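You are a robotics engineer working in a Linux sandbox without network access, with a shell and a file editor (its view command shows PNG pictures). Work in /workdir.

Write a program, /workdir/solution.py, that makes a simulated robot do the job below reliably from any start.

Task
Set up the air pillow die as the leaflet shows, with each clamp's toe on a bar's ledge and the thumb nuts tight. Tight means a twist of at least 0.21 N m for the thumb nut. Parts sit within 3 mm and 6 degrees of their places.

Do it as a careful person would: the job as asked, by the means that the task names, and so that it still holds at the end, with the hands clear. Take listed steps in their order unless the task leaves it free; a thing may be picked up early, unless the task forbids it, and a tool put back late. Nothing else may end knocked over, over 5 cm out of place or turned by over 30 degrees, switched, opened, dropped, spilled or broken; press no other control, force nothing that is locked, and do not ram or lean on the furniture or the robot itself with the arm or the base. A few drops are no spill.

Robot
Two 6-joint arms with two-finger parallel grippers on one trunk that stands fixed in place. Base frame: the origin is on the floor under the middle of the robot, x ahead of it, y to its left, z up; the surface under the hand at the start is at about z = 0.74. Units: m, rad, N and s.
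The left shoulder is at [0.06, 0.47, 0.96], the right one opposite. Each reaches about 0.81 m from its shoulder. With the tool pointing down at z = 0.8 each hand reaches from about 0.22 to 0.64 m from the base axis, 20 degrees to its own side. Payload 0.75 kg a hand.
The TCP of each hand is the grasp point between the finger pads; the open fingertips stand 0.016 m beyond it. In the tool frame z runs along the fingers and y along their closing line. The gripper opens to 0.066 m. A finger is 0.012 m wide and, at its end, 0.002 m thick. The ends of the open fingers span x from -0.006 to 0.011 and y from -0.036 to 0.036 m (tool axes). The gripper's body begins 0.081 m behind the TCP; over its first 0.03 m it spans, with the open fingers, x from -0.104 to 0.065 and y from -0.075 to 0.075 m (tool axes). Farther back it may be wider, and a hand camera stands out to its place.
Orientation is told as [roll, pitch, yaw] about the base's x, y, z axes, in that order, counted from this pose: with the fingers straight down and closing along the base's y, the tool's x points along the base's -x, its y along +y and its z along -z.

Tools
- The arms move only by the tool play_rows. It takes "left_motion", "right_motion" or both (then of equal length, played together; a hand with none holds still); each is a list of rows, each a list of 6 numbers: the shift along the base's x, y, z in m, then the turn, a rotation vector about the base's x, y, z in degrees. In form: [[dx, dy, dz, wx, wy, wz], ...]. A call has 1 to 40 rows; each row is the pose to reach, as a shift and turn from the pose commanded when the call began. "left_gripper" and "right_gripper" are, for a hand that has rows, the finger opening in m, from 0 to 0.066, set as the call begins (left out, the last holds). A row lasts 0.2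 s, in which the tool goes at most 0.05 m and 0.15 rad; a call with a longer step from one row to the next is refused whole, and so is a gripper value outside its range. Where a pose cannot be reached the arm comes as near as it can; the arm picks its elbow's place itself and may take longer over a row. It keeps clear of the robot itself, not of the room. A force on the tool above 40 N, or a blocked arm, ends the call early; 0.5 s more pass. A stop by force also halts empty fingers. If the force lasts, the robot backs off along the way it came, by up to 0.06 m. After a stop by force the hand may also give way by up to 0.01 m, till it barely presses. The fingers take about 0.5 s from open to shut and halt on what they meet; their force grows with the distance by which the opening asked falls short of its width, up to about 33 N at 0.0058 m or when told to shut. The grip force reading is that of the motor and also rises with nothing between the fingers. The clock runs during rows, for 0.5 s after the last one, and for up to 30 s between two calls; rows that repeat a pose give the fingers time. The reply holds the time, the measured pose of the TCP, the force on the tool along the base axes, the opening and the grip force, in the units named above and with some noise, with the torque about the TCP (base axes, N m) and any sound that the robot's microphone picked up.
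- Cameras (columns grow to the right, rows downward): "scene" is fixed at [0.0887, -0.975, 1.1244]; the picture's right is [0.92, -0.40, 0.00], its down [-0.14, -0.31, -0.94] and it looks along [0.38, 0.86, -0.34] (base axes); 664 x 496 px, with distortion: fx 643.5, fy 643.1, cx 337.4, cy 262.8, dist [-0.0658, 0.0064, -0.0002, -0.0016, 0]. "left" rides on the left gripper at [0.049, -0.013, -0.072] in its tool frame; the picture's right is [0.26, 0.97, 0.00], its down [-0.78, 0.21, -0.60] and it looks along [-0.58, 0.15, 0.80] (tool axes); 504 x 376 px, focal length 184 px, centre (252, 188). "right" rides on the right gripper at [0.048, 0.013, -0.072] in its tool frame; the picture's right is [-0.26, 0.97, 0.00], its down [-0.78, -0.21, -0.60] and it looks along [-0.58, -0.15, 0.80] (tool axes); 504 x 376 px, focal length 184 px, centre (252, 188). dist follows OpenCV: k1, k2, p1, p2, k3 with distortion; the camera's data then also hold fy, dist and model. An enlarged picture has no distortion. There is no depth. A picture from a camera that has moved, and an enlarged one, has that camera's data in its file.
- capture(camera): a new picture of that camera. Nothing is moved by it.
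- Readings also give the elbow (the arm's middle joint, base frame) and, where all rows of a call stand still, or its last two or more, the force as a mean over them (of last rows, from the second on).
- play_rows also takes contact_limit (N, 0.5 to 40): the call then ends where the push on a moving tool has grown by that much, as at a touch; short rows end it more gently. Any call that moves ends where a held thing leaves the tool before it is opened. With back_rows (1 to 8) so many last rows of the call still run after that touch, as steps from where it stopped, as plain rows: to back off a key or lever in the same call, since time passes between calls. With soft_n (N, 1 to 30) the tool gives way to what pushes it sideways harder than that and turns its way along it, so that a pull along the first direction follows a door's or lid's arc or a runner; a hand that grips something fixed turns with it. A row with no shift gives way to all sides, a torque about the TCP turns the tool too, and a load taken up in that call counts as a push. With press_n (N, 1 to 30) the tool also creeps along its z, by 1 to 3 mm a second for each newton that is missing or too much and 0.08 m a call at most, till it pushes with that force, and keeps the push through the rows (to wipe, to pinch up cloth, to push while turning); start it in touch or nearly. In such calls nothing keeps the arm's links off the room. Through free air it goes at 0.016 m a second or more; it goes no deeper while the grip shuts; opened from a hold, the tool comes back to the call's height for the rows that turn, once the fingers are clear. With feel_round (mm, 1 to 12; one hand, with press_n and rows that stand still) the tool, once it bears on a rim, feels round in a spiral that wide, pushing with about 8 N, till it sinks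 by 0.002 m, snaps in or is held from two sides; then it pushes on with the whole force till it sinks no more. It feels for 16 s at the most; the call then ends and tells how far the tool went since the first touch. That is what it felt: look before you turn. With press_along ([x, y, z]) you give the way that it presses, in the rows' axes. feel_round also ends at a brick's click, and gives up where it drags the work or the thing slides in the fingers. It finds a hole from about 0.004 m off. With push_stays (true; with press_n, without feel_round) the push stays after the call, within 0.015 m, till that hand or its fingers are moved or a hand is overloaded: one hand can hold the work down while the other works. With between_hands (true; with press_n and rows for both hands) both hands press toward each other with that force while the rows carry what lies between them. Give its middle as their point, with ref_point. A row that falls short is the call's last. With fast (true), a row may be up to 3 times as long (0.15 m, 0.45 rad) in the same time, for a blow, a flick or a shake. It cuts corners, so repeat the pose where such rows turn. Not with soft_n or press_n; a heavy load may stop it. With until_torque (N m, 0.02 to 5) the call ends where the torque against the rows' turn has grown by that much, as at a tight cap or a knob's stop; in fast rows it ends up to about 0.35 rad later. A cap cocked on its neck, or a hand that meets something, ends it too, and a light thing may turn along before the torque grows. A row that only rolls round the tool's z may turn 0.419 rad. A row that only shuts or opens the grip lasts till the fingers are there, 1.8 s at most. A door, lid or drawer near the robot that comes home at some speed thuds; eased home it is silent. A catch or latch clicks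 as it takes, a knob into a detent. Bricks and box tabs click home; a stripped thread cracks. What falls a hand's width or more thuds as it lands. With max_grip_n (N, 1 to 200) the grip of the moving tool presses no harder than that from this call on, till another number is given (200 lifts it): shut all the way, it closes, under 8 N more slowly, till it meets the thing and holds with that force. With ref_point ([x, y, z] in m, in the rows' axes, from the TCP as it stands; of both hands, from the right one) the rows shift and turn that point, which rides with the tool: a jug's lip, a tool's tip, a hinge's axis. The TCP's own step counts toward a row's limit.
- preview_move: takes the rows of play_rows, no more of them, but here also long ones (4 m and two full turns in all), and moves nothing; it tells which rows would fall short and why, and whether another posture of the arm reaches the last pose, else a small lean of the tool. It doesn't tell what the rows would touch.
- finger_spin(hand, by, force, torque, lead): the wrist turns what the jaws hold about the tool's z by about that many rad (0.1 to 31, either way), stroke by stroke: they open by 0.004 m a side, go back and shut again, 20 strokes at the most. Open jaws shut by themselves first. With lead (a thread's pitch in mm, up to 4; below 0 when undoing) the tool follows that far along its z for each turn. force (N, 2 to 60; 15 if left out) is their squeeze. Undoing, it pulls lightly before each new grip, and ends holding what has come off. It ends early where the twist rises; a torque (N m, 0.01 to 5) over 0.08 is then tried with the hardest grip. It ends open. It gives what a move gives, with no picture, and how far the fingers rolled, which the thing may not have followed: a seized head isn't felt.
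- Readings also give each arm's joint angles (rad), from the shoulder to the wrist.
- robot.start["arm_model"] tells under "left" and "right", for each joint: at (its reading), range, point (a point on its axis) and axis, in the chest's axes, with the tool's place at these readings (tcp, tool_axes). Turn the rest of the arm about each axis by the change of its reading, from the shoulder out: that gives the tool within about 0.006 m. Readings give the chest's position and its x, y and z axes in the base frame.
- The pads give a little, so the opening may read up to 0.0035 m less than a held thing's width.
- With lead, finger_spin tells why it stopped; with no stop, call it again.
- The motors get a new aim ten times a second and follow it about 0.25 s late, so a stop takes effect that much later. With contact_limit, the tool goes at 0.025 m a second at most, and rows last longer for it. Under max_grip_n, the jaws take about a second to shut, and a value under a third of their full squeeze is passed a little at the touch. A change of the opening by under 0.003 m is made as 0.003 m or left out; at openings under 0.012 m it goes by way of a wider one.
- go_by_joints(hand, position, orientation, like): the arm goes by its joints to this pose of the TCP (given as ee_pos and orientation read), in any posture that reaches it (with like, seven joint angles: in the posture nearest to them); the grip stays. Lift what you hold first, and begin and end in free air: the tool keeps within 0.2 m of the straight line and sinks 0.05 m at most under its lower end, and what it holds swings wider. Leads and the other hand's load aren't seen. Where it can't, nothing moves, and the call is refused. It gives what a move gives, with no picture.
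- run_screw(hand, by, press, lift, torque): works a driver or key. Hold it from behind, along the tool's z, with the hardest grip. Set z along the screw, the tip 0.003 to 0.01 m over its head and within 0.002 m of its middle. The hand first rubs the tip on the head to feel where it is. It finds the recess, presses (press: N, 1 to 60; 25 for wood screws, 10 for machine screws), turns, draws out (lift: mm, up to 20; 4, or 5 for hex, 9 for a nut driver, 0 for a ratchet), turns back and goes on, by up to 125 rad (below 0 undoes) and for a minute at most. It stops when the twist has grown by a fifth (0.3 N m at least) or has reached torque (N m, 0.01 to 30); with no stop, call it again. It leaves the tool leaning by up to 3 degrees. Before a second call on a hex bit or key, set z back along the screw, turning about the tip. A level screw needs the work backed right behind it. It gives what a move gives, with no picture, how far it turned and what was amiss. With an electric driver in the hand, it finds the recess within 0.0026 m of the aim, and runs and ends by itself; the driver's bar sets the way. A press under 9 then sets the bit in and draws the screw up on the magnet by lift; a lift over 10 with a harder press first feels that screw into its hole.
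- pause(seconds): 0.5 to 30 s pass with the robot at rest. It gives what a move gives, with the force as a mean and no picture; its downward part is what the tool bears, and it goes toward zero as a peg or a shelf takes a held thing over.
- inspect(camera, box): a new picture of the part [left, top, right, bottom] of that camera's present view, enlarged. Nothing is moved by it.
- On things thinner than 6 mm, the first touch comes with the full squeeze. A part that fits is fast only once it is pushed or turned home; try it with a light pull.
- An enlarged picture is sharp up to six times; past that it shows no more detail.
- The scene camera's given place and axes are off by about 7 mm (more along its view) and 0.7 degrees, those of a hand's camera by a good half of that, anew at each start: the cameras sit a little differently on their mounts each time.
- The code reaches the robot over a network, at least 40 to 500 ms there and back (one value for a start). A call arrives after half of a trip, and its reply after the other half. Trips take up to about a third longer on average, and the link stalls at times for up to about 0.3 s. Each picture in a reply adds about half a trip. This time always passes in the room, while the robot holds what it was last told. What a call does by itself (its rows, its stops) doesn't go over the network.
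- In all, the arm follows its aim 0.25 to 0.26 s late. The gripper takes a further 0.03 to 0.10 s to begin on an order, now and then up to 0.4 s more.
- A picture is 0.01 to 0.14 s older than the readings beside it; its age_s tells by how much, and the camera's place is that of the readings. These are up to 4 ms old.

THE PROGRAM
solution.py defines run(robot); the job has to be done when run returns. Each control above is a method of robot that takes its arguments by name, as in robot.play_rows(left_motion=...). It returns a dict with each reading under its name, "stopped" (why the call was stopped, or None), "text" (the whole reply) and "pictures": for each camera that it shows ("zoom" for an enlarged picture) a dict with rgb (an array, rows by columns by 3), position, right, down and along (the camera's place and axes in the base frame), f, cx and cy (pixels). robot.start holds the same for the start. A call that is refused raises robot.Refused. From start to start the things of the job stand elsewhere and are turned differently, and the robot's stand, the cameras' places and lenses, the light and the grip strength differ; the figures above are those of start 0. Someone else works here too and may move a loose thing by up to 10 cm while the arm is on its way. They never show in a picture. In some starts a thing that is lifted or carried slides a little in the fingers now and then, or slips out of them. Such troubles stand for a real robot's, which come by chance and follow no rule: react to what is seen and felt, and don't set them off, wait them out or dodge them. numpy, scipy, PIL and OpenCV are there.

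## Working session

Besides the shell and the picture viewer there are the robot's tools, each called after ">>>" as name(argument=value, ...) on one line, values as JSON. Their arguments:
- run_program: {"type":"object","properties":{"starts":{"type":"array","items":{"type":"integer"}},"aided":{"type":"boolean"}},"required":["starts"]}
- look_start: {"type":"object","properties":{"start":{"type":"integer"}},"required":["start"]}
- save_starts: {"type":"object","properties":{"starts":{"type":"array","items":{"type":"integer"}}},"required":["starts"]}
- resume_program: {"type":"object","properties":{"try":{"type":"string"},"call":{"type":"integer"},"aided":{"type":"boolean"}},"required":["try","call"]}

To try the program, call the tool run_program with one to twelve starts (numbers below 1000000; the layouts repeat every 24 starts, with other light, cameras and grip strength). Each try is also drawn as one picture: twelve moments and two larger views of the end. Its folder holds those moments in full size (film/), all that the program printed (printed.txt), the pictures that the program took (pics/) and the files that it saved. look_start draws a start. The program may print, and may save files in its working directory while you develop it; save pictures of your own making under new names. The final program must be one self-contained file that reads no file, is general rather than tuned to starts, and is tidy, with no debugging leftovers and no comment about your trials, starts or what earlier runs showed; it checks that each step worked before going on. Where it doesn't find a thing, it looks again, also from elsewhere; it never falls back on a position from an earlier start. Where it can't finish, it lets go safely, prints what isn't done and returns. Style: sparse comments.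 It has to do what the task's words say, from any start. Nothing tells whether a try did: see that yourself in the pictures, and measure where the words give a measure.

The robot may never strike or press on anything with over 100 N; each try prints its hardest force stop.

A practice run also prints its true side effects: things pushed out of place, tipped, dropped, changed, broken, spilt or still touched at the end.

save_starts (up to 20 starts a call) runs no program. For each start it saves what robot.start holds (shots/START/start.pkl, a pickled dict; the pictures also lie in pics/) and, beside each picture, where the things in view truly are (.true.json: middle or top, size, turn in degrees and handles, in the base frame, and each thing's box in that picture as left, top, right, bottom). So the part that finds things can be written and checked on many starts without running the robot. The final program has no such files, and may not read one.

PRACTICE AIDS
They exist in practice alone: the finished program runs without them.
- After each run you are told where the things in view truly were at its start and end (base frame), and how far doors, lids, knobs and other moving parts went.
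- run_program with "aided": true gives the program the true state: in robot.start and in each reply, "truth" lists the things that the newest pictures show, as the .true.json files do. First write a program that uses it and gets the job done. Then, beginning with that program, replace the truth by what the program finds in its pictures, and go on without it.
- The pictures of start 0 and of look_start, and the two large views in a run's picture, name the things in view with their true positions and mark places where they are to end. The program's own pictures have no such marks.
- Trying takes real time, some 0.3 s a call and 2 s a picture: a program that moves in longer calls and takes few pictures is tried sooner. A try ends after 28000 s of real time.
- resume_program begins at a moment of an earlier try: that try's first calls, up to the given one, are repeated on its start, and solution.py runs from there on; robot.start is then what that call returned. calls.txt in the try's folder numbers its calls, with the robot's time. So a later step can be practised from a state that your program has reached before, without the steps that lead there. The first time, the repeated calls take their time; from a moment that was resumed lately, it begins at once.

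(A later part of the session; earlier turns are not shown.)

```bash
cd /workdir && cat src/arm.py
```

```text
HEAVY = 11.6


def nominal_eye(side):
    axes = [[0.2565 * side, -0.7755, -0.577], [0.9665, 0.2057 * side, 0.1535 * side], [0, -0.597, 0.802]]
    return pose(axes, (0.0485, -0.0127 * side, -0.072))


def between(a, b, f):
    t = a @ spin(f * rotvec(inv(a) @ b))
    t[:3, 3] = a[:3, 3] + f * (b[:3, 3] - a[:3, 3])
    return t


def strides(a, b, reach, turn):
    """How many steps of at most `reach` and `turn` lie between poses."""
    d = apart(b, a)
    return np.maximum(norm(d[..., :3]) / reach, norm(d[..., 3:]) / turn)


class Upset(Exception):
    """A move was cut short, or a load has left the fingers."""


class Posture:
    """An arm's true kinematics, learnt from its camera's sights of the plate."""

    # Doubt in the base's pose, the joints' zeros, their flex and the camera's mount.
    DOUBT = np.r_[0.03, 0.03, 0.005, 0.005, 0.005, 0.02, 0.025, 0.008, 0.008, 0.07, 0.04, 0.07, 0.0005,
                  [0.001] * 3, [0.007] * 3]
    NOISE = np.diag(np.r_[[0.00025] * 3, [0.0012] * 3] ** 2)
    ELBOW = 0.17

    def __init__(self, chain, base):
        self.chain, self.side = chain, np.sign(chain.shoulder[1])
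        self.base0, self.eye0 = base, nominal_eye(self.side)
        self.tool = inv(self.eye0)
        self.load = 0.0
        self.forget()

    def forget(self):
        self.sights, self.cover = [], np.diag(self.DOUBT ** 2)
        self.adopt(np.zeros(len(self.DOUBT)))

    def adopt(self, p):
        self.params = p
        self.base, self.eye = nudge(self.base0, p[:6]), nudge(self.eye0, p[13:])
        self.zero, self.flex = p[6:12], p[12]
        self.shoulder = apply(self.base, self.chain.shoulder)

    def camera(self, q, load=None):
        sag = self.flex * self.chain.torques(q, self.load if load is None else load)
        return self.base @ self.chain.fk(q + self.zero + sag) @ self.eye

    def fk(self, q):
        return self.camera(q) @ self.tool

    def ik(self, t, clip=False):
        """Joint readings for a tool pose; with clip, a pose out of reach is drawn toward the shoulder."""
        q = self.chain.ik(inv(self.base) @ t @ inv(self.eye @ self.tool), (self.ELBOW + 0.03) * clip) - self.zero
        return q - self.flex * self.chain.torques(q, self.load)

    def slack(self, q):
        """How far the joints are from their limits, a straight elbow and a straight wrist."""
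        low = np.maximum(self.chain.limits[0] + 0.06, [-2, -2, self.chain.bend + self.ELBOW, -2.2, 0.3, -4])
        high = np.minimum(self.chain.limits[1] - [0.06, 0, 0.06, 0.06, 0.06, 0.06], [2, 2, 2.7, 2.2, 4, 4])
        return np.minimum(q - low, high - q).min(-1)

    def slopes(self, function):
        p, value, columns = self.params, function(), []
        for step in np.eye(len(p)) * 1e-6:
            self.adopt(p + step)
            columns.append((function() - value) / 1e-6)
        self.adopt(p)
        return value, np.stack(columns, -1)

    def doubt(self, q):
        """Covariance of the plate's pose as the camera should see it, about the camera."""
        cam = self.camera(q)
        _, jac = self.slopes(lambda: apart(inv(self.camera(q)), inv(cam), cam[:3, 3]))
        return jac @ self.cover @ jac.T + self.NOISE

    def learn(self, q, fit):
        weight = inv(inv(fit.info / 2 + np.eye(6) * 10) + self.NOISE)
        self.sights.append((q, self.load, fit.t, inv(fit.t)[:3, 3], weight))
        qs, loads, seen, eyes, weights = map(np.array, zip(*self.sights))
        for _ in range(4 if len(qs) < 8 else 2):
            miss, jac = self.slopes(lambda: apart(inv(self.camera(qs, loads)), seen, eyes))
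            chi = np.einsum("ni,nij,nj->n", miss, weights, miss)
            trust = 1 / (1 + chi / 15) if len(qs) > 3 else np.ones(len(qs))
            pull = jac.swapaxes(1, 2) @ weights * trust[:, None, None]
            self.cover = inv((pull @ jac).sum(0) + np.diag(self.DOUBT ** -2))
            self.adopt(self.params - self.cover @ ((pull @ miss[..., None]).sum(0)[:, 0] + self.params / self.DOUBT ** 2))
        self.chi = chi  #DBG


class Arm(Posture):
    """Drives the soft joints: each aim leads its goal by the joint's sag and friction."""

    def __init__(self, robot, hand, base):
        super().__init__(Chain(robot.start["arm_model"][hand], np.array(robot.start["chest position"])), base)
        self.robot, self.hand = robot, hand
        self.held, self.grasp, self.lost = None, None, True
        self.bias = np.zeros((2, 6))
        self.note(robot.start)
        self.aim = self.q.copy()

    def note(self, reply):
        self.reply = reply
        self.q = self.chain.ik(read_pose(reply, self.hand))
        self.opening = reply[self.hand + "_opening"]

    @property
    def pose(self):
        return self.fk(self.q)

    def play(self, q):
        """The middle and half width of the band round its aim in which each joint sticks."""
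        torque = self.chain.torques(q, self.load)
        sag = (np.array([0, 2.2, 0, 0, 0, 0]) + np.array([0, 2.25, 2.05, 10, 5.5, 0]) * torque) / 1000
        stick = (np.array([2.5, 4.6, 4.5, 2.5, 1, 2.5]) + np.array([0, 1.28, 0.5, 0, 0, 0]) * np.abs(torque)) / 1000
        return sag + self.bias.mean(0), np.maximum(stick + (self.bias[1] - self.bias[0]) / 2, 0)

    def sync(self, q):
        aim = q - self.play(q)[0]
        t = self.chain.fk(aim)
        with contextlib.suppress(self.robot.Refused):
            self.note(self.robot.go_by_joints(
                hand=self.hand, position=t[:3, 3].tolist(), like=np.insert(aim * self.chain.sign, 2, 0).tolist(),
                orientation=Rotation.from_matrix((t @ DOWN)[:3, :3]).as_euler("xyz").tolist()))
            self.aim, self.lost = aim, False

    def send(self, aims, opening=None, **options):
        aims = np.array([self.aim, *np.clip(aims, *self.chain.limits + [[0.001], [-0.001]])])
        poses = self.chain.fk(aims)
        counts = np.floor(strides(poses[:-1], poses[1:], 0.047, 0.142)).astype(int) + 1
        aims = np.vstack([np.linspace(a, b, n + 1)[1:] for a, b, n in zip(aims, aims[1:], counts)])
        if opening is not None:
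            options[self.hand + "_gripper"] = opening
        for part in np.array_split(aims, len(aims) // 40 + 1):
            start, poses = self.chain.fk(self.aim), self.chain.fk(part)
            rows = np.c_[poses[:, :3, 3] - start[:3, 3], np.degrees(rotvec(poses @ inv(start)))]
            try:
                self.note(self.robot.play_rows(**{self.hand + "_motion": rows.tolist()}, **options))
            except self.robot.Refused as why:
                raise Upset(why) from why
            self.aim = part[-1]
            if self.reply["stopped"]:
                self.aim, self.lost = self.q - self.play(self.q)[0], True
            if self.reply["stopped"] or self.dropped():
                raise Upset(self.reply["stopped"] or "the load has gone")

    def dropped(self):
        return self.held is not None and self.opening < 0.007

    def strained(self, q):
        return self.chain.torques(q, self.load)[1] > HEAVY

    def follow(self, path, free=True, **options):
        """Lead the joints through a list of readings; in free air, learn from the miss."""
        q, way, turned, aims = self.q.copy(), np.zeros(6), self.q.copy(), []
        before = self.q  #DBG
        for a, b in zip([self.q, *path], path):
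            for goal in np.linspace(a, b, 2 + self.strained(a) * int(max(a[1] - b[1], 0) / 0.012))[1:]:
                (sag, stick), moves = self.play(goal), np.abs(goal - q) > 0.0005
                sign = np.where(moves, np.sign(goal - q), way)
                turned, way, q = np.where(sign != way, q, turned), sign, np.where(moves, goal, q)
                aims.append(q - sag + way * stick)
                if way[1] < 0 and self.strained(q):
                    self.send(aims, **options)
                    self.await_shoulder(q[1])
                    aims, free = aims[-1:], False
        self.send(aims + [aims[-1], q - sag], **options)
        keep("follow", hand=self.hand, before=before, goal=q, q=self.q, edge=aims[-1], aim=self.aim, way=way, turned=turned, n=len(path), load=self.load, free=free)  #DBG
        if free:
            for j in np.flatnonzero((q - turned) * way > 0.003):
                self.bias[int(way[j] < 0), j] += 0.25 * np.clip(self.q[j] - q[j], -0.008, 0.008)

    def await_shoulder(self, angle):
        """At the end of its strength the shoulder only creeps upward."""
        for _ in range(10):
            if self.q[1] < angle + 0.002:
                break
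            self.note(self.robot.pause(seconds=min(500 * (self.q[1] - angle), 4)))
        if _ > 0: dbg("   haul", _, (self.q[1] - angle) * 1000, self.chain.torques(self.q, self.load)[1], self.reply["time_s"])  #DBG

    def line(self, goal, step=0.01, start=None):
        start = self.pose if start is None else start
        n = int(strides(start, goal, step, min(0.12, 8 * step))) + 1
        return list(self.ik(np.array([between(start, goal, (i + 1) / n) for i in range(n)]), True))

    def arc(self, a, b, speed=1.0):
        fine = np.linspace(a, b, 25)
        poses = self.chain.fk(fine)
        way = np.r_[0, np.cumsum(strides(poses[:-1], poses[1:], 0.04 * speed, 0.135))]
        return list(a + np.outer(np.interp(np.linspace(0, way[-1], int(way[-1]) + 2), way, np.linspace(0, 1, 25)), b - a)[1:])

    def miss(self, goal):
        now = self.pose
        return np.r_[now[:3, 3] - goal[:3, 3], rotvec(now @ inv(goal))]

    def settle(self, goal, side, up, step=0.008, tries=12, **options):
        """Go straight to a pose, and again till the miss is small."""
        for k in range(tries):
            self.follow(self.line(goal, step), **options)
            miss = self.miss(goal)
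            if max(norm(miss[:2]) / side, abs(miss[2]) / up, norm(miss[3:]) / 0.012) < 1 + k / 10:
                break
        dbg("   settle", k, miss * 1000)  #DBG
        return miss

    def jaws(self, opening):
        self.send([self.aim], opening)

    def twist(self):
        """The torque that holds back a clockwise turn about the vertical, from the last joint's effort and lag."""
        axis = read_pose(self.reply, self.hand)[:3, 2]
        return (axis @ self.reply[self.hand + "_wrist_torque"] + 8.5 * (self.q[5] - self.aim[5])) / 2 / axis[2]

    def shot(self, box=None):
        if box is None:
            return self.robot.capture(camera=self.hand)["pictures"][self.hand]
        return self.robot.inspect(camera=self.hand, box=[int(b) for b in box])["pictures"]["zoom"]

    def picture(self, box=None):
        pic = Picture(self.shot(box))
        pic.hide_fingers(self.tool, self.opening)
        if box is None:
            self.frame = pic
        return pic
```

```bash
cd /workdir && cat src/world.py src/see.py
```

```text
TABLE = -0.016
POINT = np.zeros((1, 4))
COUNT = {"ring": 1, "spot": 2, "corner": 4, "long": 2, "short": 2, "clamp": 4, "nut": 4}
WIDTH = {"ring": 0.04, "spot": 0.02, "corner": 0.012, "long": 0.012, "short": 0.012, "clamp": 0.024, "nut": 0.027}
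MASS = {"ring": 0.13, "spot": 0.05, "corner": 0.15, "long": 0.38, "short": 0.19, "clamp": 0.07, "nut": 0.05}
BRASS = ("ring", "spot", "corner", "long", "short")
BARS = ("long", "short")
ROUND = ("ring", "spot", "nut")
STUDS = [rz(k * PI / 2) @ shift(d) for k, d in enumerate((0.102, 0.132, 0.102, 0.132))]
SEATS = {
    "ring": [shift(0, 0.04)],
    "spot": [shift(0, -0.0121), shift(0, -0.05)],
    "corner": [shift(0.03 * x, 0.06 * y, -0.006) @ rz(math.atan2(y, x)) @ shift(0.03) for x in (1, -1) for y in (1, -1)],
    "long": [rz(a) @ shift(0.06, 0, -0.006) for a in (0, PI)],
    "short": [rz(a) @ shift(0.09, 0, -0.006) for a in (PI / 2, -PI / 2)],
    "clamp": STUDS,
    "nut": [t @ shift(z=0.01) for t in STUDS],
}
# The ways in which a part can lie, upright first, and about how many fresh grips it takes to stand it up.
LYING = {
    **{kind: [(ry(PI / 2), 1), (rx(PI), 2)] for kind in ROUND},
    "corner": [(ry(-PI / 2), 1), (ry(1.89), 1.3), (rx(PI), 2)],
    "long": [(rx(PI / 2), 1), (rx(-PI / 2), 1), (ry(-PI / 2), 2), (ry(1.89), 2.5)],
    "short": [(rx(PI / 2), 1), (rx(-PI / 2), 1), (ry(-PI / 2), 1), (ry(1.89), 1.3)],
    "clamp": [(ry(PI / 2), 1), (rx(PI / 2), 1.7), (rx(-PI / 2), 1.7), (rx(PI), 2)],
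}


def grounded(kind, turns):
    """Turned poses of a part, resting on the origin."""
    x, y, _ = np.moveaxis(apply(turns, MESH[kind].centre), -1, 0)
    return shift(-x, -y, -(turns[..., 2, :3] @ MESH[kind].verts.T + turns[..., 2, 3:]).min(-1)) @ turns


RESTS = {kind: grounded(kind, np.array([np.eye(4)] + [turn for turn, _ in LYING[kind]])) for kind in COUNT}


def box(x0, x1, y0, y1, z0, z1, round_=0.0, frame=np.eye(4)):
    low, high = np.array([x0, y0, z0]) / 1000, np.array([x1, y1, z1]) / 1000
    return frame @ shift(*(low + high) / 2), (high - low) / 2, round_ / 1000


def post(r, z0, z1, frame=np.eye(4)):
    return box(-r, r, -r, r, z0, z1, r, frame)


def rib(half, frame=np.eye(4)):
    return [box(-6, 6, -half, half, 0, 24.5, 0, frame), box(-2.5, 2.5, -half, half, 0, 32, 0, frame),
            box(0, 12, -half, half, 0, 5.7, 0, frame)]


SOLID = {
    "ring": [post(20, 0, 26)],
    "spot": [post(10, 0, 26)],
    "corner": [b for a in np.radians([-30, 0, 30]) for b in rib(9, shift(-0.03) @ rz(a) @ shift(0.0297))],
    "long": rib(59.2),
    "short": rib(29.2),
    "clamp": [box(-26, 14, -12, 12, 0, 10), box(-34, 0, -12, 12, 0, 6)],
    "nut": [post(14, 0, 14)],
}
FIXED = [box(-220, 900, -900, 900, -100, -16), box(-125, 125, -155, 155, -50, 0), post(12, -9, 7, SEATS["ring"][0]),
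         *(post(4, -9, 9, t) for t in SEATS["spot"]), *(post(4, -9, 16, t) for t in STUDS),
         *(box(4, 16, y, y + 2.8, -9, 3.8, 0, t) for t in STUDS for y in (12.7, -15.5))]


def finger_points(opening):
    depth = np.array([15.7, 13, 10, 7, 4, 0, -5, -10, -16, -22, -28, -34, -40, -46, -53, -60]) / 1000
    x0, x1, y0, y1 = (np.interp(-depth, -FINGER[:, 0], FINGER[:, k]) for k in range(1, 5))
    return np.vstack([np.c_[x0 + (x1 - x0) * u, s * (opening / 2 + y0 + (y1 - y0) * v), depth, (0.0157 - depth) * 0.05]
                      for s in (1, -1) for u in (0, 0.33, 0.67, 1) for v in (0, 1)])


def body_points(side):
    """Points on the gripper's body, each with the room that it should be given."""
    rail = [(x, y, z, 4) for x in (-24, 0, 24) for y in np.linspace(-76, 76, 14) for z in (-66, -99)]
    cube = [(x, y - 13 * side, z, 3) for x, z in ((45, -63), (56, -64), (63, -69), (70, -75), (72, -90))
            for y in (-13, -4, 4, 13)]
    depth_camera = [(x, y, z, 5) for x, z in ((-100, -92), (-111, -114), (-85, -98), (-70, -105), (-55, -112),
                                              (-62, -138), (-87, -126)) for y in (-23, -8, 8, 23)]
    wrist = [(0, 0, z, 42) for z in range(-120, -241, -30)]
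    return np.array(rail + cube + depth_camera + wrist) / 1000


def part_points(part):
    mesh = part.mesh
    a, b = mesh.verts[mesh.edges].swapaxes(0, 1)
    pts = np.vstack([a + (b - a) * f for f in np.linspace(0, 1, int(norm(b - a).max() / 0.008) + 2)])
    pts = pts[np.unique(np.round(pts / 0.005), axis=0, return_index=True)[1]]
    return np.c_[pts, np.zeros(len(pts))]


def clearance(boxes, poses, cloud, cap=0.02):
    """For each pose, the least room between the cloud's points and the boxes."""
    pts = apply(poses.reshape(-1, 4, 4), cloud[:, :3]).reshape(-1, 3).astype(np.float32)
    pad = np.tile(cloud[:, 3], len(pts) // len(cloud))
    room = np.full(len(pts), cap)
    low = np.flatnonzero(pts[:, 2] - pad < 0.035 + cap)
    for frame, half, radius in boxes:
        reach = np.abs(frame[:3, :3]) @ half + cap
        near = low if frame[2, 3] + reach[2] < 0.035 + cap else np.arange(len(pts))
        for k in (1, 0, 2):
            near = near[np.abs(pts[near, k] - frame[k, 3]) < reach[k] + pad[near]]
        if len(near):
            d = np.abs((pts[near] - frame[:3, 3]) @ frame[:3, :3]) - half + [radius, radius, 0]
            flat = norm(np.maximum(d[:, :2], 0)) + np.minimum(d[:, :2].max(1), 0) - radius
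            gap = np.hypot(np.maximum(flat, 0), np.maximum(d[:, 2], 0)) + np.minimum(np.maximum(flat, d[:, 2]), 0)
            room[near] = np.minimum(room[near], gap - pad[near])
    return room.reshape(poses.shape[:-2] + (len(cloud),)).min(-1)


class Part:
    """`flat` tells that it lies on a level, `doubted` that it may have been knocked from its seat."""

    def __init__(self, kind, where, flat=True):
        self.kind, self.mesh, self.pose, self.flat = kind, MESH[kind], where, flat
        self.seat, self.doubted, self.failures = None, False, 0
        self.low, self.felt, self.tight = False, 0.0, False

    @property
    def fallen(self):
        return self.pose[2, 2] < 0.95

    @property
    def top(self):
        return apply(self.pose, self.mesh.verts)[:, 2].max()

    @property
    def centre(self):
        return apply(self.pose, self.mesh.centre)

    def boxes(self, where=None):
        return [((self.pose if where is None else where) @ t, half, r) for t, half, r in SOLID[self.kind]]


class Bench:
    """What is known to stand where."""

    def __init__(self, base):
        self.base, self.parts, self.leaflet = base, [], None
        self.leads, self.mislaid, self.last_seen = [], set(), None

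    def boxes(self, skip=None):
        out = FIXED + [box(-300, 178, -620, 620, 0, 834, 0, self.base)]
        if self.leaflet is not None:
            out.append(box(-6, 90, -222, 222, -20, 310, 0, self.leaflet @ ry(PI / 6)))
        return out + [b for p in self.parts if p is not skip for b in p.boxes()]

    def add(self, part):
        """A new sighting replaces what it overlaps, and the oldest of its kind if there are too many."""
        loose = [p for p in self.parts if p.seat is None]
        clash = [p for p in loose if clearance(p.boxes(), part.pose, part_points(part)) < -0.003]
        same = [p for p in self.parts if p.kind == part.kind and p not in clash]
        if len(same) >= COUNT[part.kind]:
            clash += sorted((p for p in same if p in loose), key=lambda p: norm(p.centre - part.centre))[:1]
        self.parts = [p for p in self.parts if p not in clash] + [part]

    def lose(self, part):
        self.parts = [p for p in self.parts if p is not part]
        self.mislaid.add(part.kind)
        self.last_seen = part.centre

    def missing(self):
        return [k for k in COUNT if sum(p.kind == k for p in self.parts) < COUNT[k]]

    def doubt(self, place, radius):
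        for part in self.parts:
            part.doubted |= part.seat is not None and clearance(part.boxes(), shift(*place[:2], 0.005), POINT, 0.1) < radius

    def ceiling(self, place):
        """The height above which the air near a place is free."""
        return 0.018 + max([0.026] + [p.top for p in self.parts if norm((p.centre - place)[:2]) < 0.2])

    def seated(self, seat):
        return next((p for p in self.parts if p.seat is seat), None)

    def level(self, place):
        return np.where((np.abs(place[..., 0]) < 0.125) & (np.abs(place[..., 1]) < 0.155), 0.0, TABLE)

    def on_table(self, place, margin=0.0):
        x, y = place[..., 0], place[..., 1]
        return (x > margin - 0.22) & (x < 0.36 - margin) & (np.abs(y) < 0.69 - margin)


def silhouette(pic, mesh, t, mask=None, scale=1.0):
    mask = np.zeros(np.round(pic.size[::-1] * scale).astype(int), np.uint8) if mask is None else mask
    cam = apply(t, mesh.verts)
    if cam[:, 2].max() > 0.01:
        cam[:, 2] = np.maximum(cam[:, 2], 0.003)
        uv = np.round(((pic.project(cam) + 0.5) * scale - 0.5) * 8).astype(np.int32)
        for k in np.flatnonzero(((inv(t)[:3, 3] - mesh.anchors) * mesh.normals).sum(1) > 0):
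            cv2.fillPoly(mask, [uv[list(mesh.faces[k])]], 1, shift=3)
    return mask


def grown(mask, pixels):
    disc = cv2.getStructuringElement(cv2.MORPH_ELLIPSE, (2 * int(pixels) + 1,) * 2)
    return cv2.dilate(mask.astype(np.uint8), disc) > 0


def on_level(pic, cam, uv, z):
    """Where the rays of pixels meet a level plane; rays that do not go down end far away."""
    rays = pic.rays(uv) @ cam[:3, :3].T
    return cam[:3, 3] + rays * (cam[2, 3] - z) / np.maximum(-rays[..., 2:], 1e-3)


def zoom_box(pic, uv, margin=1.35):
    low, high = uv.min(0), uv.max(0)
    size = pic.size * np.clip(((high - low + 8) * margin / pic.size).max(), 0.2, 1)
    corner = np.clip((low + high - size) / 2, 0, pic.size - size)
    return np.round(np.r_[corner, corner + size])


class View:
    """A hand camera's picture, split into brass, steel and bare table."""

    def __init__(self, bench, arm, box=None):
        self.bench, self.arm, self.pic = bench, arm, arm.picture(box)

    @property
    def cam(self):
        return self.arm.camera(self.arm.q)

    def others(self, skip=None):
        eye = inv(self.cam)
        out = [(p.mesh, eye @ p.pose) for p in self.bench.parts if p is not skip]
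        held = self.arm.held
        return out + ([(held.mesh, self.arm.tool @ inv(self.arm.grasp))] if held not in (None, skip) else [])

    def split(self):
        pic, eye = self.pic, inv(self.cam)
        r, g, b = np.moveaxis(pic.tone, -1, 0)
        self.ground = on_level(pic, self.cam, np.indices(pic.size).T, TABLE)
        self.open = (pic.hidden == 0) & self.bench.on_table(self.ground, -0.03)
        if self.bench.leaflet is not None:
            self.open &= ~grown(silhouette(pic, MESH["leaflet"], eye @ self.bench.leaflet), pic.f / 70)
        self.plate_mask = grown(silhouette(pic, MESH["slab"], eye), pic.f / 110)
        self.bare = self.open & ~self.plate_mask & self.bench.on_table(self.ground, 0.006)
        self.brass = (b + 4 < 0.62 * (np.minimum(r, g) + 4)) & (r > 0.8 * g) & self.open
        green = (g - (r + b) / 2) / (g + 60)
        table, window = (self.bare & ~self.brass & (green > 0.08)).astype(np.float32), (int(pic.f / 2.5),) * 2
        dark = g * cv2.blur(table, window) < 0.58 * cv2.blur(g * table, window)
        self.steel = ((green < 0.07) | dark) & self.bare & ~grown(self.brass, pic.f / 80)
        return self

    def mask(self, kind):
        """The pixels that have a kind's colour, and those where that can be told."""
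        return (self.brass, self.open) if kind in BRASS else (self.steel, self.bare)

    def coloured(self, part, where):
        """How much of a part's silhouette has its colour, as far as that can be told."""
        colour, told = self.split().mask(part.kind)
        seen = (silhouette(self.pic, part.mesh, inv(self.cam) @ where) > 0) & told
        for mesh, t in self.others(part):
            seen &= silhouette(self.pic, mesh, t) == 0
        return (colour[seen].sum() + 200) / (seen.sum() + 200)

    def fit(self, part, where, spread, reach=0.004):
        """A part's pose from its edges; the spread (or covariance) is about the world's axes."""
        t = inv(self.cam) @ where
        axes = np.kron(np.eye(2), where[:3, :3])
        px = max(reach * self.pic.f / max(apply(t, part.mesh.centre)[2], 0.05), 3)
        cover = spread if np.ndim(spread) == 2 else np.diag(np.square(spread))
        others = self.others(part) + [(MESH["slab"], inv(self.cam) @ shift(z=-0.0012))]
        fit = fit_edges([self.pic], part.mesh, t, axes.T @ cover @ axes, others,
                        reach=[r for r in (px, px / 2, px / 4) if r > 3] + [3], gap=5)
        fit.t = self.cam @ fit.t
        return fit


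def closeup(bench, arm, mesh, where):
    uv = arm.frame.project(apply(inv(arm.camera(arm.q)) @ where, mesh.verts))
    return View(bench, arm, zoom_box(arm.frame, np.clip(uv, 0, arm.frame.size)))


def freedom(part, slack=1.0):
    """How far a loose part's pose may be off, along and about the world's axes."""
    if not part.flat:
        return np.array([0.008, 0.008, 0.008, 0.25, 0.25, 0.25]) * slack
    return [0.01, 0.01, 0.0004, 0.004, 0.004, 0.001 if part.kind in ROUND and abs(part.pose[2, 2]) > 0.99 else 0.2]


def guesses(view, kind, turns, blob, free, count):
    """Those of a part's resting poses whose silhouettes, slid about, cover a blob best."""
    pic, cam, mesh, scale = view.pic, view.cam, MESH[kind], 0.25
    small = [cv2.resize(m.astype(np.float32), None, fx=scale, fy=scale, interpolation=cv2.INTER_AREA) for m in (blob, free)]
    wide = [np.pad(m, 16) for m in small]
    middle = np.argwhere(blob).mean(0)[::-1]
    floor, out = float(view.bench.level(on_level(pic, cam, middle, 0.008))), []

    def placed(turn, uv):
        return shift(*on_level(pic, cam, uv, floor + apply(turn, mesh.centre)[2])[:2], floor) @ turn

    for turn in turns:
        shape = silhouette(pic, mesh, inv(cam) @ placed(turn, middle), scale=scale).astype(np.float32)
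        if shape.sum() > 0.3 * small[0].sum():
            inside, outside = (cv2.matchTemplate(m, shape, cv2.TM_CCORR) for m in wide)
            cover = inside / (small[0].sum() + 1.5 * outside)
            v, u = np.unravel_index(cover.argmax(), cover.shape)
            out.append((cover.max(), kind, placed(turn, middle + (np.array([u, v]) - 16) / scale)))
    return sorted(out, key=lambda g: -g[0])[:count]


def candidates(view, kinds, blob, free):
    """Parts that might make a blob. Those of a mislaid kind may lie any way up, or lean on something."""
    flat, leaning = [], []
    for kind in kinds:
        mislaid = kind in view.bench.mislaid
        for rest in RESTS[kind][:None if mislaid else 1]:
            yaws = np.arange(1 if kind in ROUND and abs(rest[2, 2]) > 0.99 else 30) * PI / 15
            flat += guesses(view, kind, rz(yaws) @ rest, blob, free, 4)
        if mislaid:
            turns = np.tile(np.eye(4), (300 if kind in ROUND else 1500, 1, 1))
            turns[:, :3, :3] = Rotation.random(len(turns), random_state=0).as_matrix()
            leaning += guesses(view, kind, grounded(kind, turns), blob, free, 12)
    best = max([g[0] for g in flat + leaning], default=0)
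    flat = [g for g in flat if g[0] > 0.75 * best]
    return ([Part(kind, where) for _, kind, where in flat]
            + [Part(kind, where, False) for _, kind, where in flat + leaning if kind in view.bench.mislaid])


def identify(view, blob, brass):
    """The part that a blob of the wide picture shows, or None."""
    close = View(view.bench, view.arm, zoom_box(view.pic, np.argwhere(blob)[:, ::-1], 1.6)).split()
    pic, kinds = close.pic, [k for k in COUNT if (k in BRASS) == brass]
    colour, told = close.mask(kinds[0])
    for mesh, t in close.others():
        told = told & ~grown(silhouette(pic, mesh, t), 3)
    near = sample(grown(blob, 2).astype(np.uint8), view.pic.project(pic.rays(np.indices(pic.size).T))) > 0
    blob, free = colour & told & near, told & ~colour
    best, best_worth = None, 1.15
    for part in candidates(close, kinds, blob, free) if blob.sum() > 200 else []:
        fit = close.fit(part, part.pose, freedom(part), 0.004 if part.flat else 0.006)
        part.pose = fit.t
        shape = silhouette(pic, part.mesh, inv(close.cam) @ fit.t) > 0
        whole = pic.shows(pic.project(apply(inv(close.cam) @ fit.t, part.mesh.verts)), 5).mean()
        cover = (shape & blob).sum() / (blob.sum() + 1.5 * (shape & free).sum())
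        worth = fit.score + cover - 0.02 * part.fallen - 0.08 * (not part.flat)
        keep("guess", kind=part.kind, t=fit.t, score=fit.score, worth=worth, whole=whole, cam=close.cam, flat=part.flat)  #DBG
        if worth > best_worth and fit.score > 0.45:
            sure = whole > (0.99 if part.kind in BARS else 0.8) and (shape & told).sum() > 0.5 * shape.sum()
            best, best_worth = part if sure and (part.kind != "short" or cover > 0.72) else None, worth
    dbg("identify", best and (best.kind, best.flat), best and best.centre * 1000, best and best.pose[2, :3], best and math.degrees(heading(best.pose)), best_worth)  #DBG
    if best: keep("fit", kind=best.kind, t=inv(close.cam) @ best.pose)  #DBG
    return best


def scan(view):
    """Forget loose parts that have gone from their places, and add the ones that are new."""
    bench, pic, eye = view.bench, view.split().pic, inv(view.cam)
    shapes = {p: silhouette(pic, p.mesh, eye @ p.pose) > 0 for p in bench.parts}
    known = np.zeros_like(view.open)
    if view.arm.held:
        known = grown(silhouette(pic, view.arm.held.mesh, view.arm.tool @ inv(view.arm.grasp)), 8)
    piles = sum(shapes.values(), known.astype(int))
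    for part, shape in shapes.items():
        colour, told = view.mask(part.kind)
        seen = shape & told & (piles == 1) & (~view.plate_mask | (part.pose[2, 3] > TABLE / 2))
        steep = min(2 * (view.cam[2, 3] - TABLE), 0.45) > norm(part.centre - view.cam[:3, 3])
        if part.seat is None and steep and seen.sum() > max(60, 0.4 * shape.sum()) and colour[seen].mean() < 0.25:
            dbg("gone", part.kind, part.centre * 1000, colour[seen].mean())  #DBG
            bench.lose(part)
        else:
            known |= grown(shape, 2 + 0.002 * pic.f / max(apply(eye, part.centre)[2], 0.05))
    rays = view.ground - view.cam[:3, 3]
    depth, fall = rays @ view.cam[:3, 2], -rays[..., 2] / norm(rays)
    clear = view.open & (fall > 0.55) & (norm(rays) < 0.55)
    edges = cv2.morphologyEx(pic.tone, cv2.MORPH_GRADIENT, np.ones((5, 5))).max(2) / 4
    for brass, colour in ((True, view.brass), (False, view.steel)):
        count, labels = cv2.connectedComponents(cv2.morphologyEx((colour & ~known).astype(np.uint8), cv2.MORPH_OPEN, np.ones((3, 3))))
        for blob in (labels == k for k in range(1, count)):
            area = ((depth[blob] / pic.f) ** 2 * depth[blob] / norm(rays[blob]) / fall[blob]).sum()
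            rim = grown(blob, 3) & ~blob
            if 1.6e-4 < area < 0.012 and clear[blob].mean() > 0.5 and (brass or np.median(edges[rim]) > 5):
                part = identify(view, blob, brass) if view.open[rim].mean() > 0.8 and blob[2:-2, 2:-2].sum() == blob.sum() else None
                if part:
                    bench.add(part)
                elif brass or view.bare[rim].mean() > 0.6:
                    bench.leads.append(on_level(pic, view.cam, np.argwhere(blob).mean(0)[::-1], TABLE + 0.01))
    bench.mislaid &= set(bench.missing())
    return clear & ((fall > 0.8) | ~view.plate_mask)


def sight_plate(view):
    """Teach the arm where its camera is; tells whether the plate was seen."""
    arm, pic, cam, plate = view.arm, view.pic, view.cam, MESH["plate"]
    guess, doubt, others = inv(cam), 5 * arm.doubt(arm.q), view.others()
    spread = np.sqrt(np.diag(doubt))
    blur = pic.f * (spread[3:].max() + spread[:3].max() / max(cam[2, 3], 0.05))

    def refine(t, reach):
        return fit_edges([pic], plate, t, doubt, others, reach, guess, cam[:3, 3])

    fit = refine(guess, (max(min(blur, 8), 3), 3, 2))
    if blur > 8 and fit.score < 0.75:
        seeds = [s for roll in np.linspace(-0.15, 0.15, 7) for s in slide_search(pic, plate, rz(roll) @ guess, min(blur, 80))]
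        seeds.sort(key=lambda s: -s[0])
        fit = max([fit] + [refine(t, (16, 12, 8, 4, 2)) for _, t in seeds[:8]], key=lambda f: f.score)
        fit = max([fit] + [refine(t, (8, 4, 2)) for _, t in slide_search(pic, plate, fit.t, 20)], key=lambda f: f.score)
    miss = apart(fit.t, guess, cam[:3, 3])
    chi = miss @ inv(doubt) @ miss
    good = fit.count > 70 and (fit.score > 0.62 and chi < 12 or fit.score > 0.5 and chi < 3 and blur < 8)
    keep("plate", hand=arm.hand, q=arm.q, fit=fit, cam=cam, good=good, load=arm.load, tcp=apply(inv(fit.t), arm.tool[:3, 3]) - arm.pose[:3, 3])  #DBG
    if not good and fit.count > 70: dbg("plate?", fit.score, fit.count, miss * 1000)  #DBG
    if good:
        arm.learn(arm.q, fit)
    return good


def sight_fingers(arm):
    """Measure how the camera sits on the gripper."""
    wide, close = (Picture(arm.shot(box)) for box in (None, (168, 100, 336, 226)))
    mesh, pivot = fingers_mesh(arm.opening), arm.eye0[:3, 3]
    fit = fit_edges([wide], mesh, arm.tool, [0.004] * 6, reach=(16, 12, 8, 4), pivot=pivot, gap=4)
    fit = fit_edges([wide, close], mesh, fit.t, [0.004] * 6, reach=(8, 4, 2, 2), prior=arm.tool, pivot=pivot, gap=4)
    dbg("fingers", arm.hand, fit.score, apart(fit.t, arm.tool, pivot) * 1000)  #DBG
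    if fit.score > 0.8:
        arm.tool, arm.eye0 = fit.t, inv(fit.t)
        arm.adopt(arm.params)
    return fit.score > 0.8


def find_plate(pic):
    """The plate's pose in the scene camera's frame."""
    plate = MESH["plate"]
    seeds = [s for x in (0.4, 0.56) for y in (-0.15, -0.05, 0.05, 0.15)
             for s in slide_search(pic, plate, inv(pic.told) @ shift(x, y, 0.74 - TABLE), 70, count=2)]
    seeds.sort(key=lambda s: -s[0])
    return max((fit_edges([pic], plate, t, [0.06] * 3 + [0.015, 0.015, 0.025], reach=(12, 8, 4, 2))
                for _, t in seeds[:8]), key=lambda f: f.score)


def find_leaflet(pic, cam, starts, spread, others=()):
    mesh, eye = MESH["leaflet"], inv(cam)
    fits = [fit_edges([pic], mesh, eye @ t, [spread, spread, 0.003, 0.008, 0.008, 4 * spread], others, (16, 10, 6, 3), pivot=np.zeros(3))
            for t in starts]
    best = max(fits, key=lambda f: f.score)
    best.t = cam @ best.t
    return best
```

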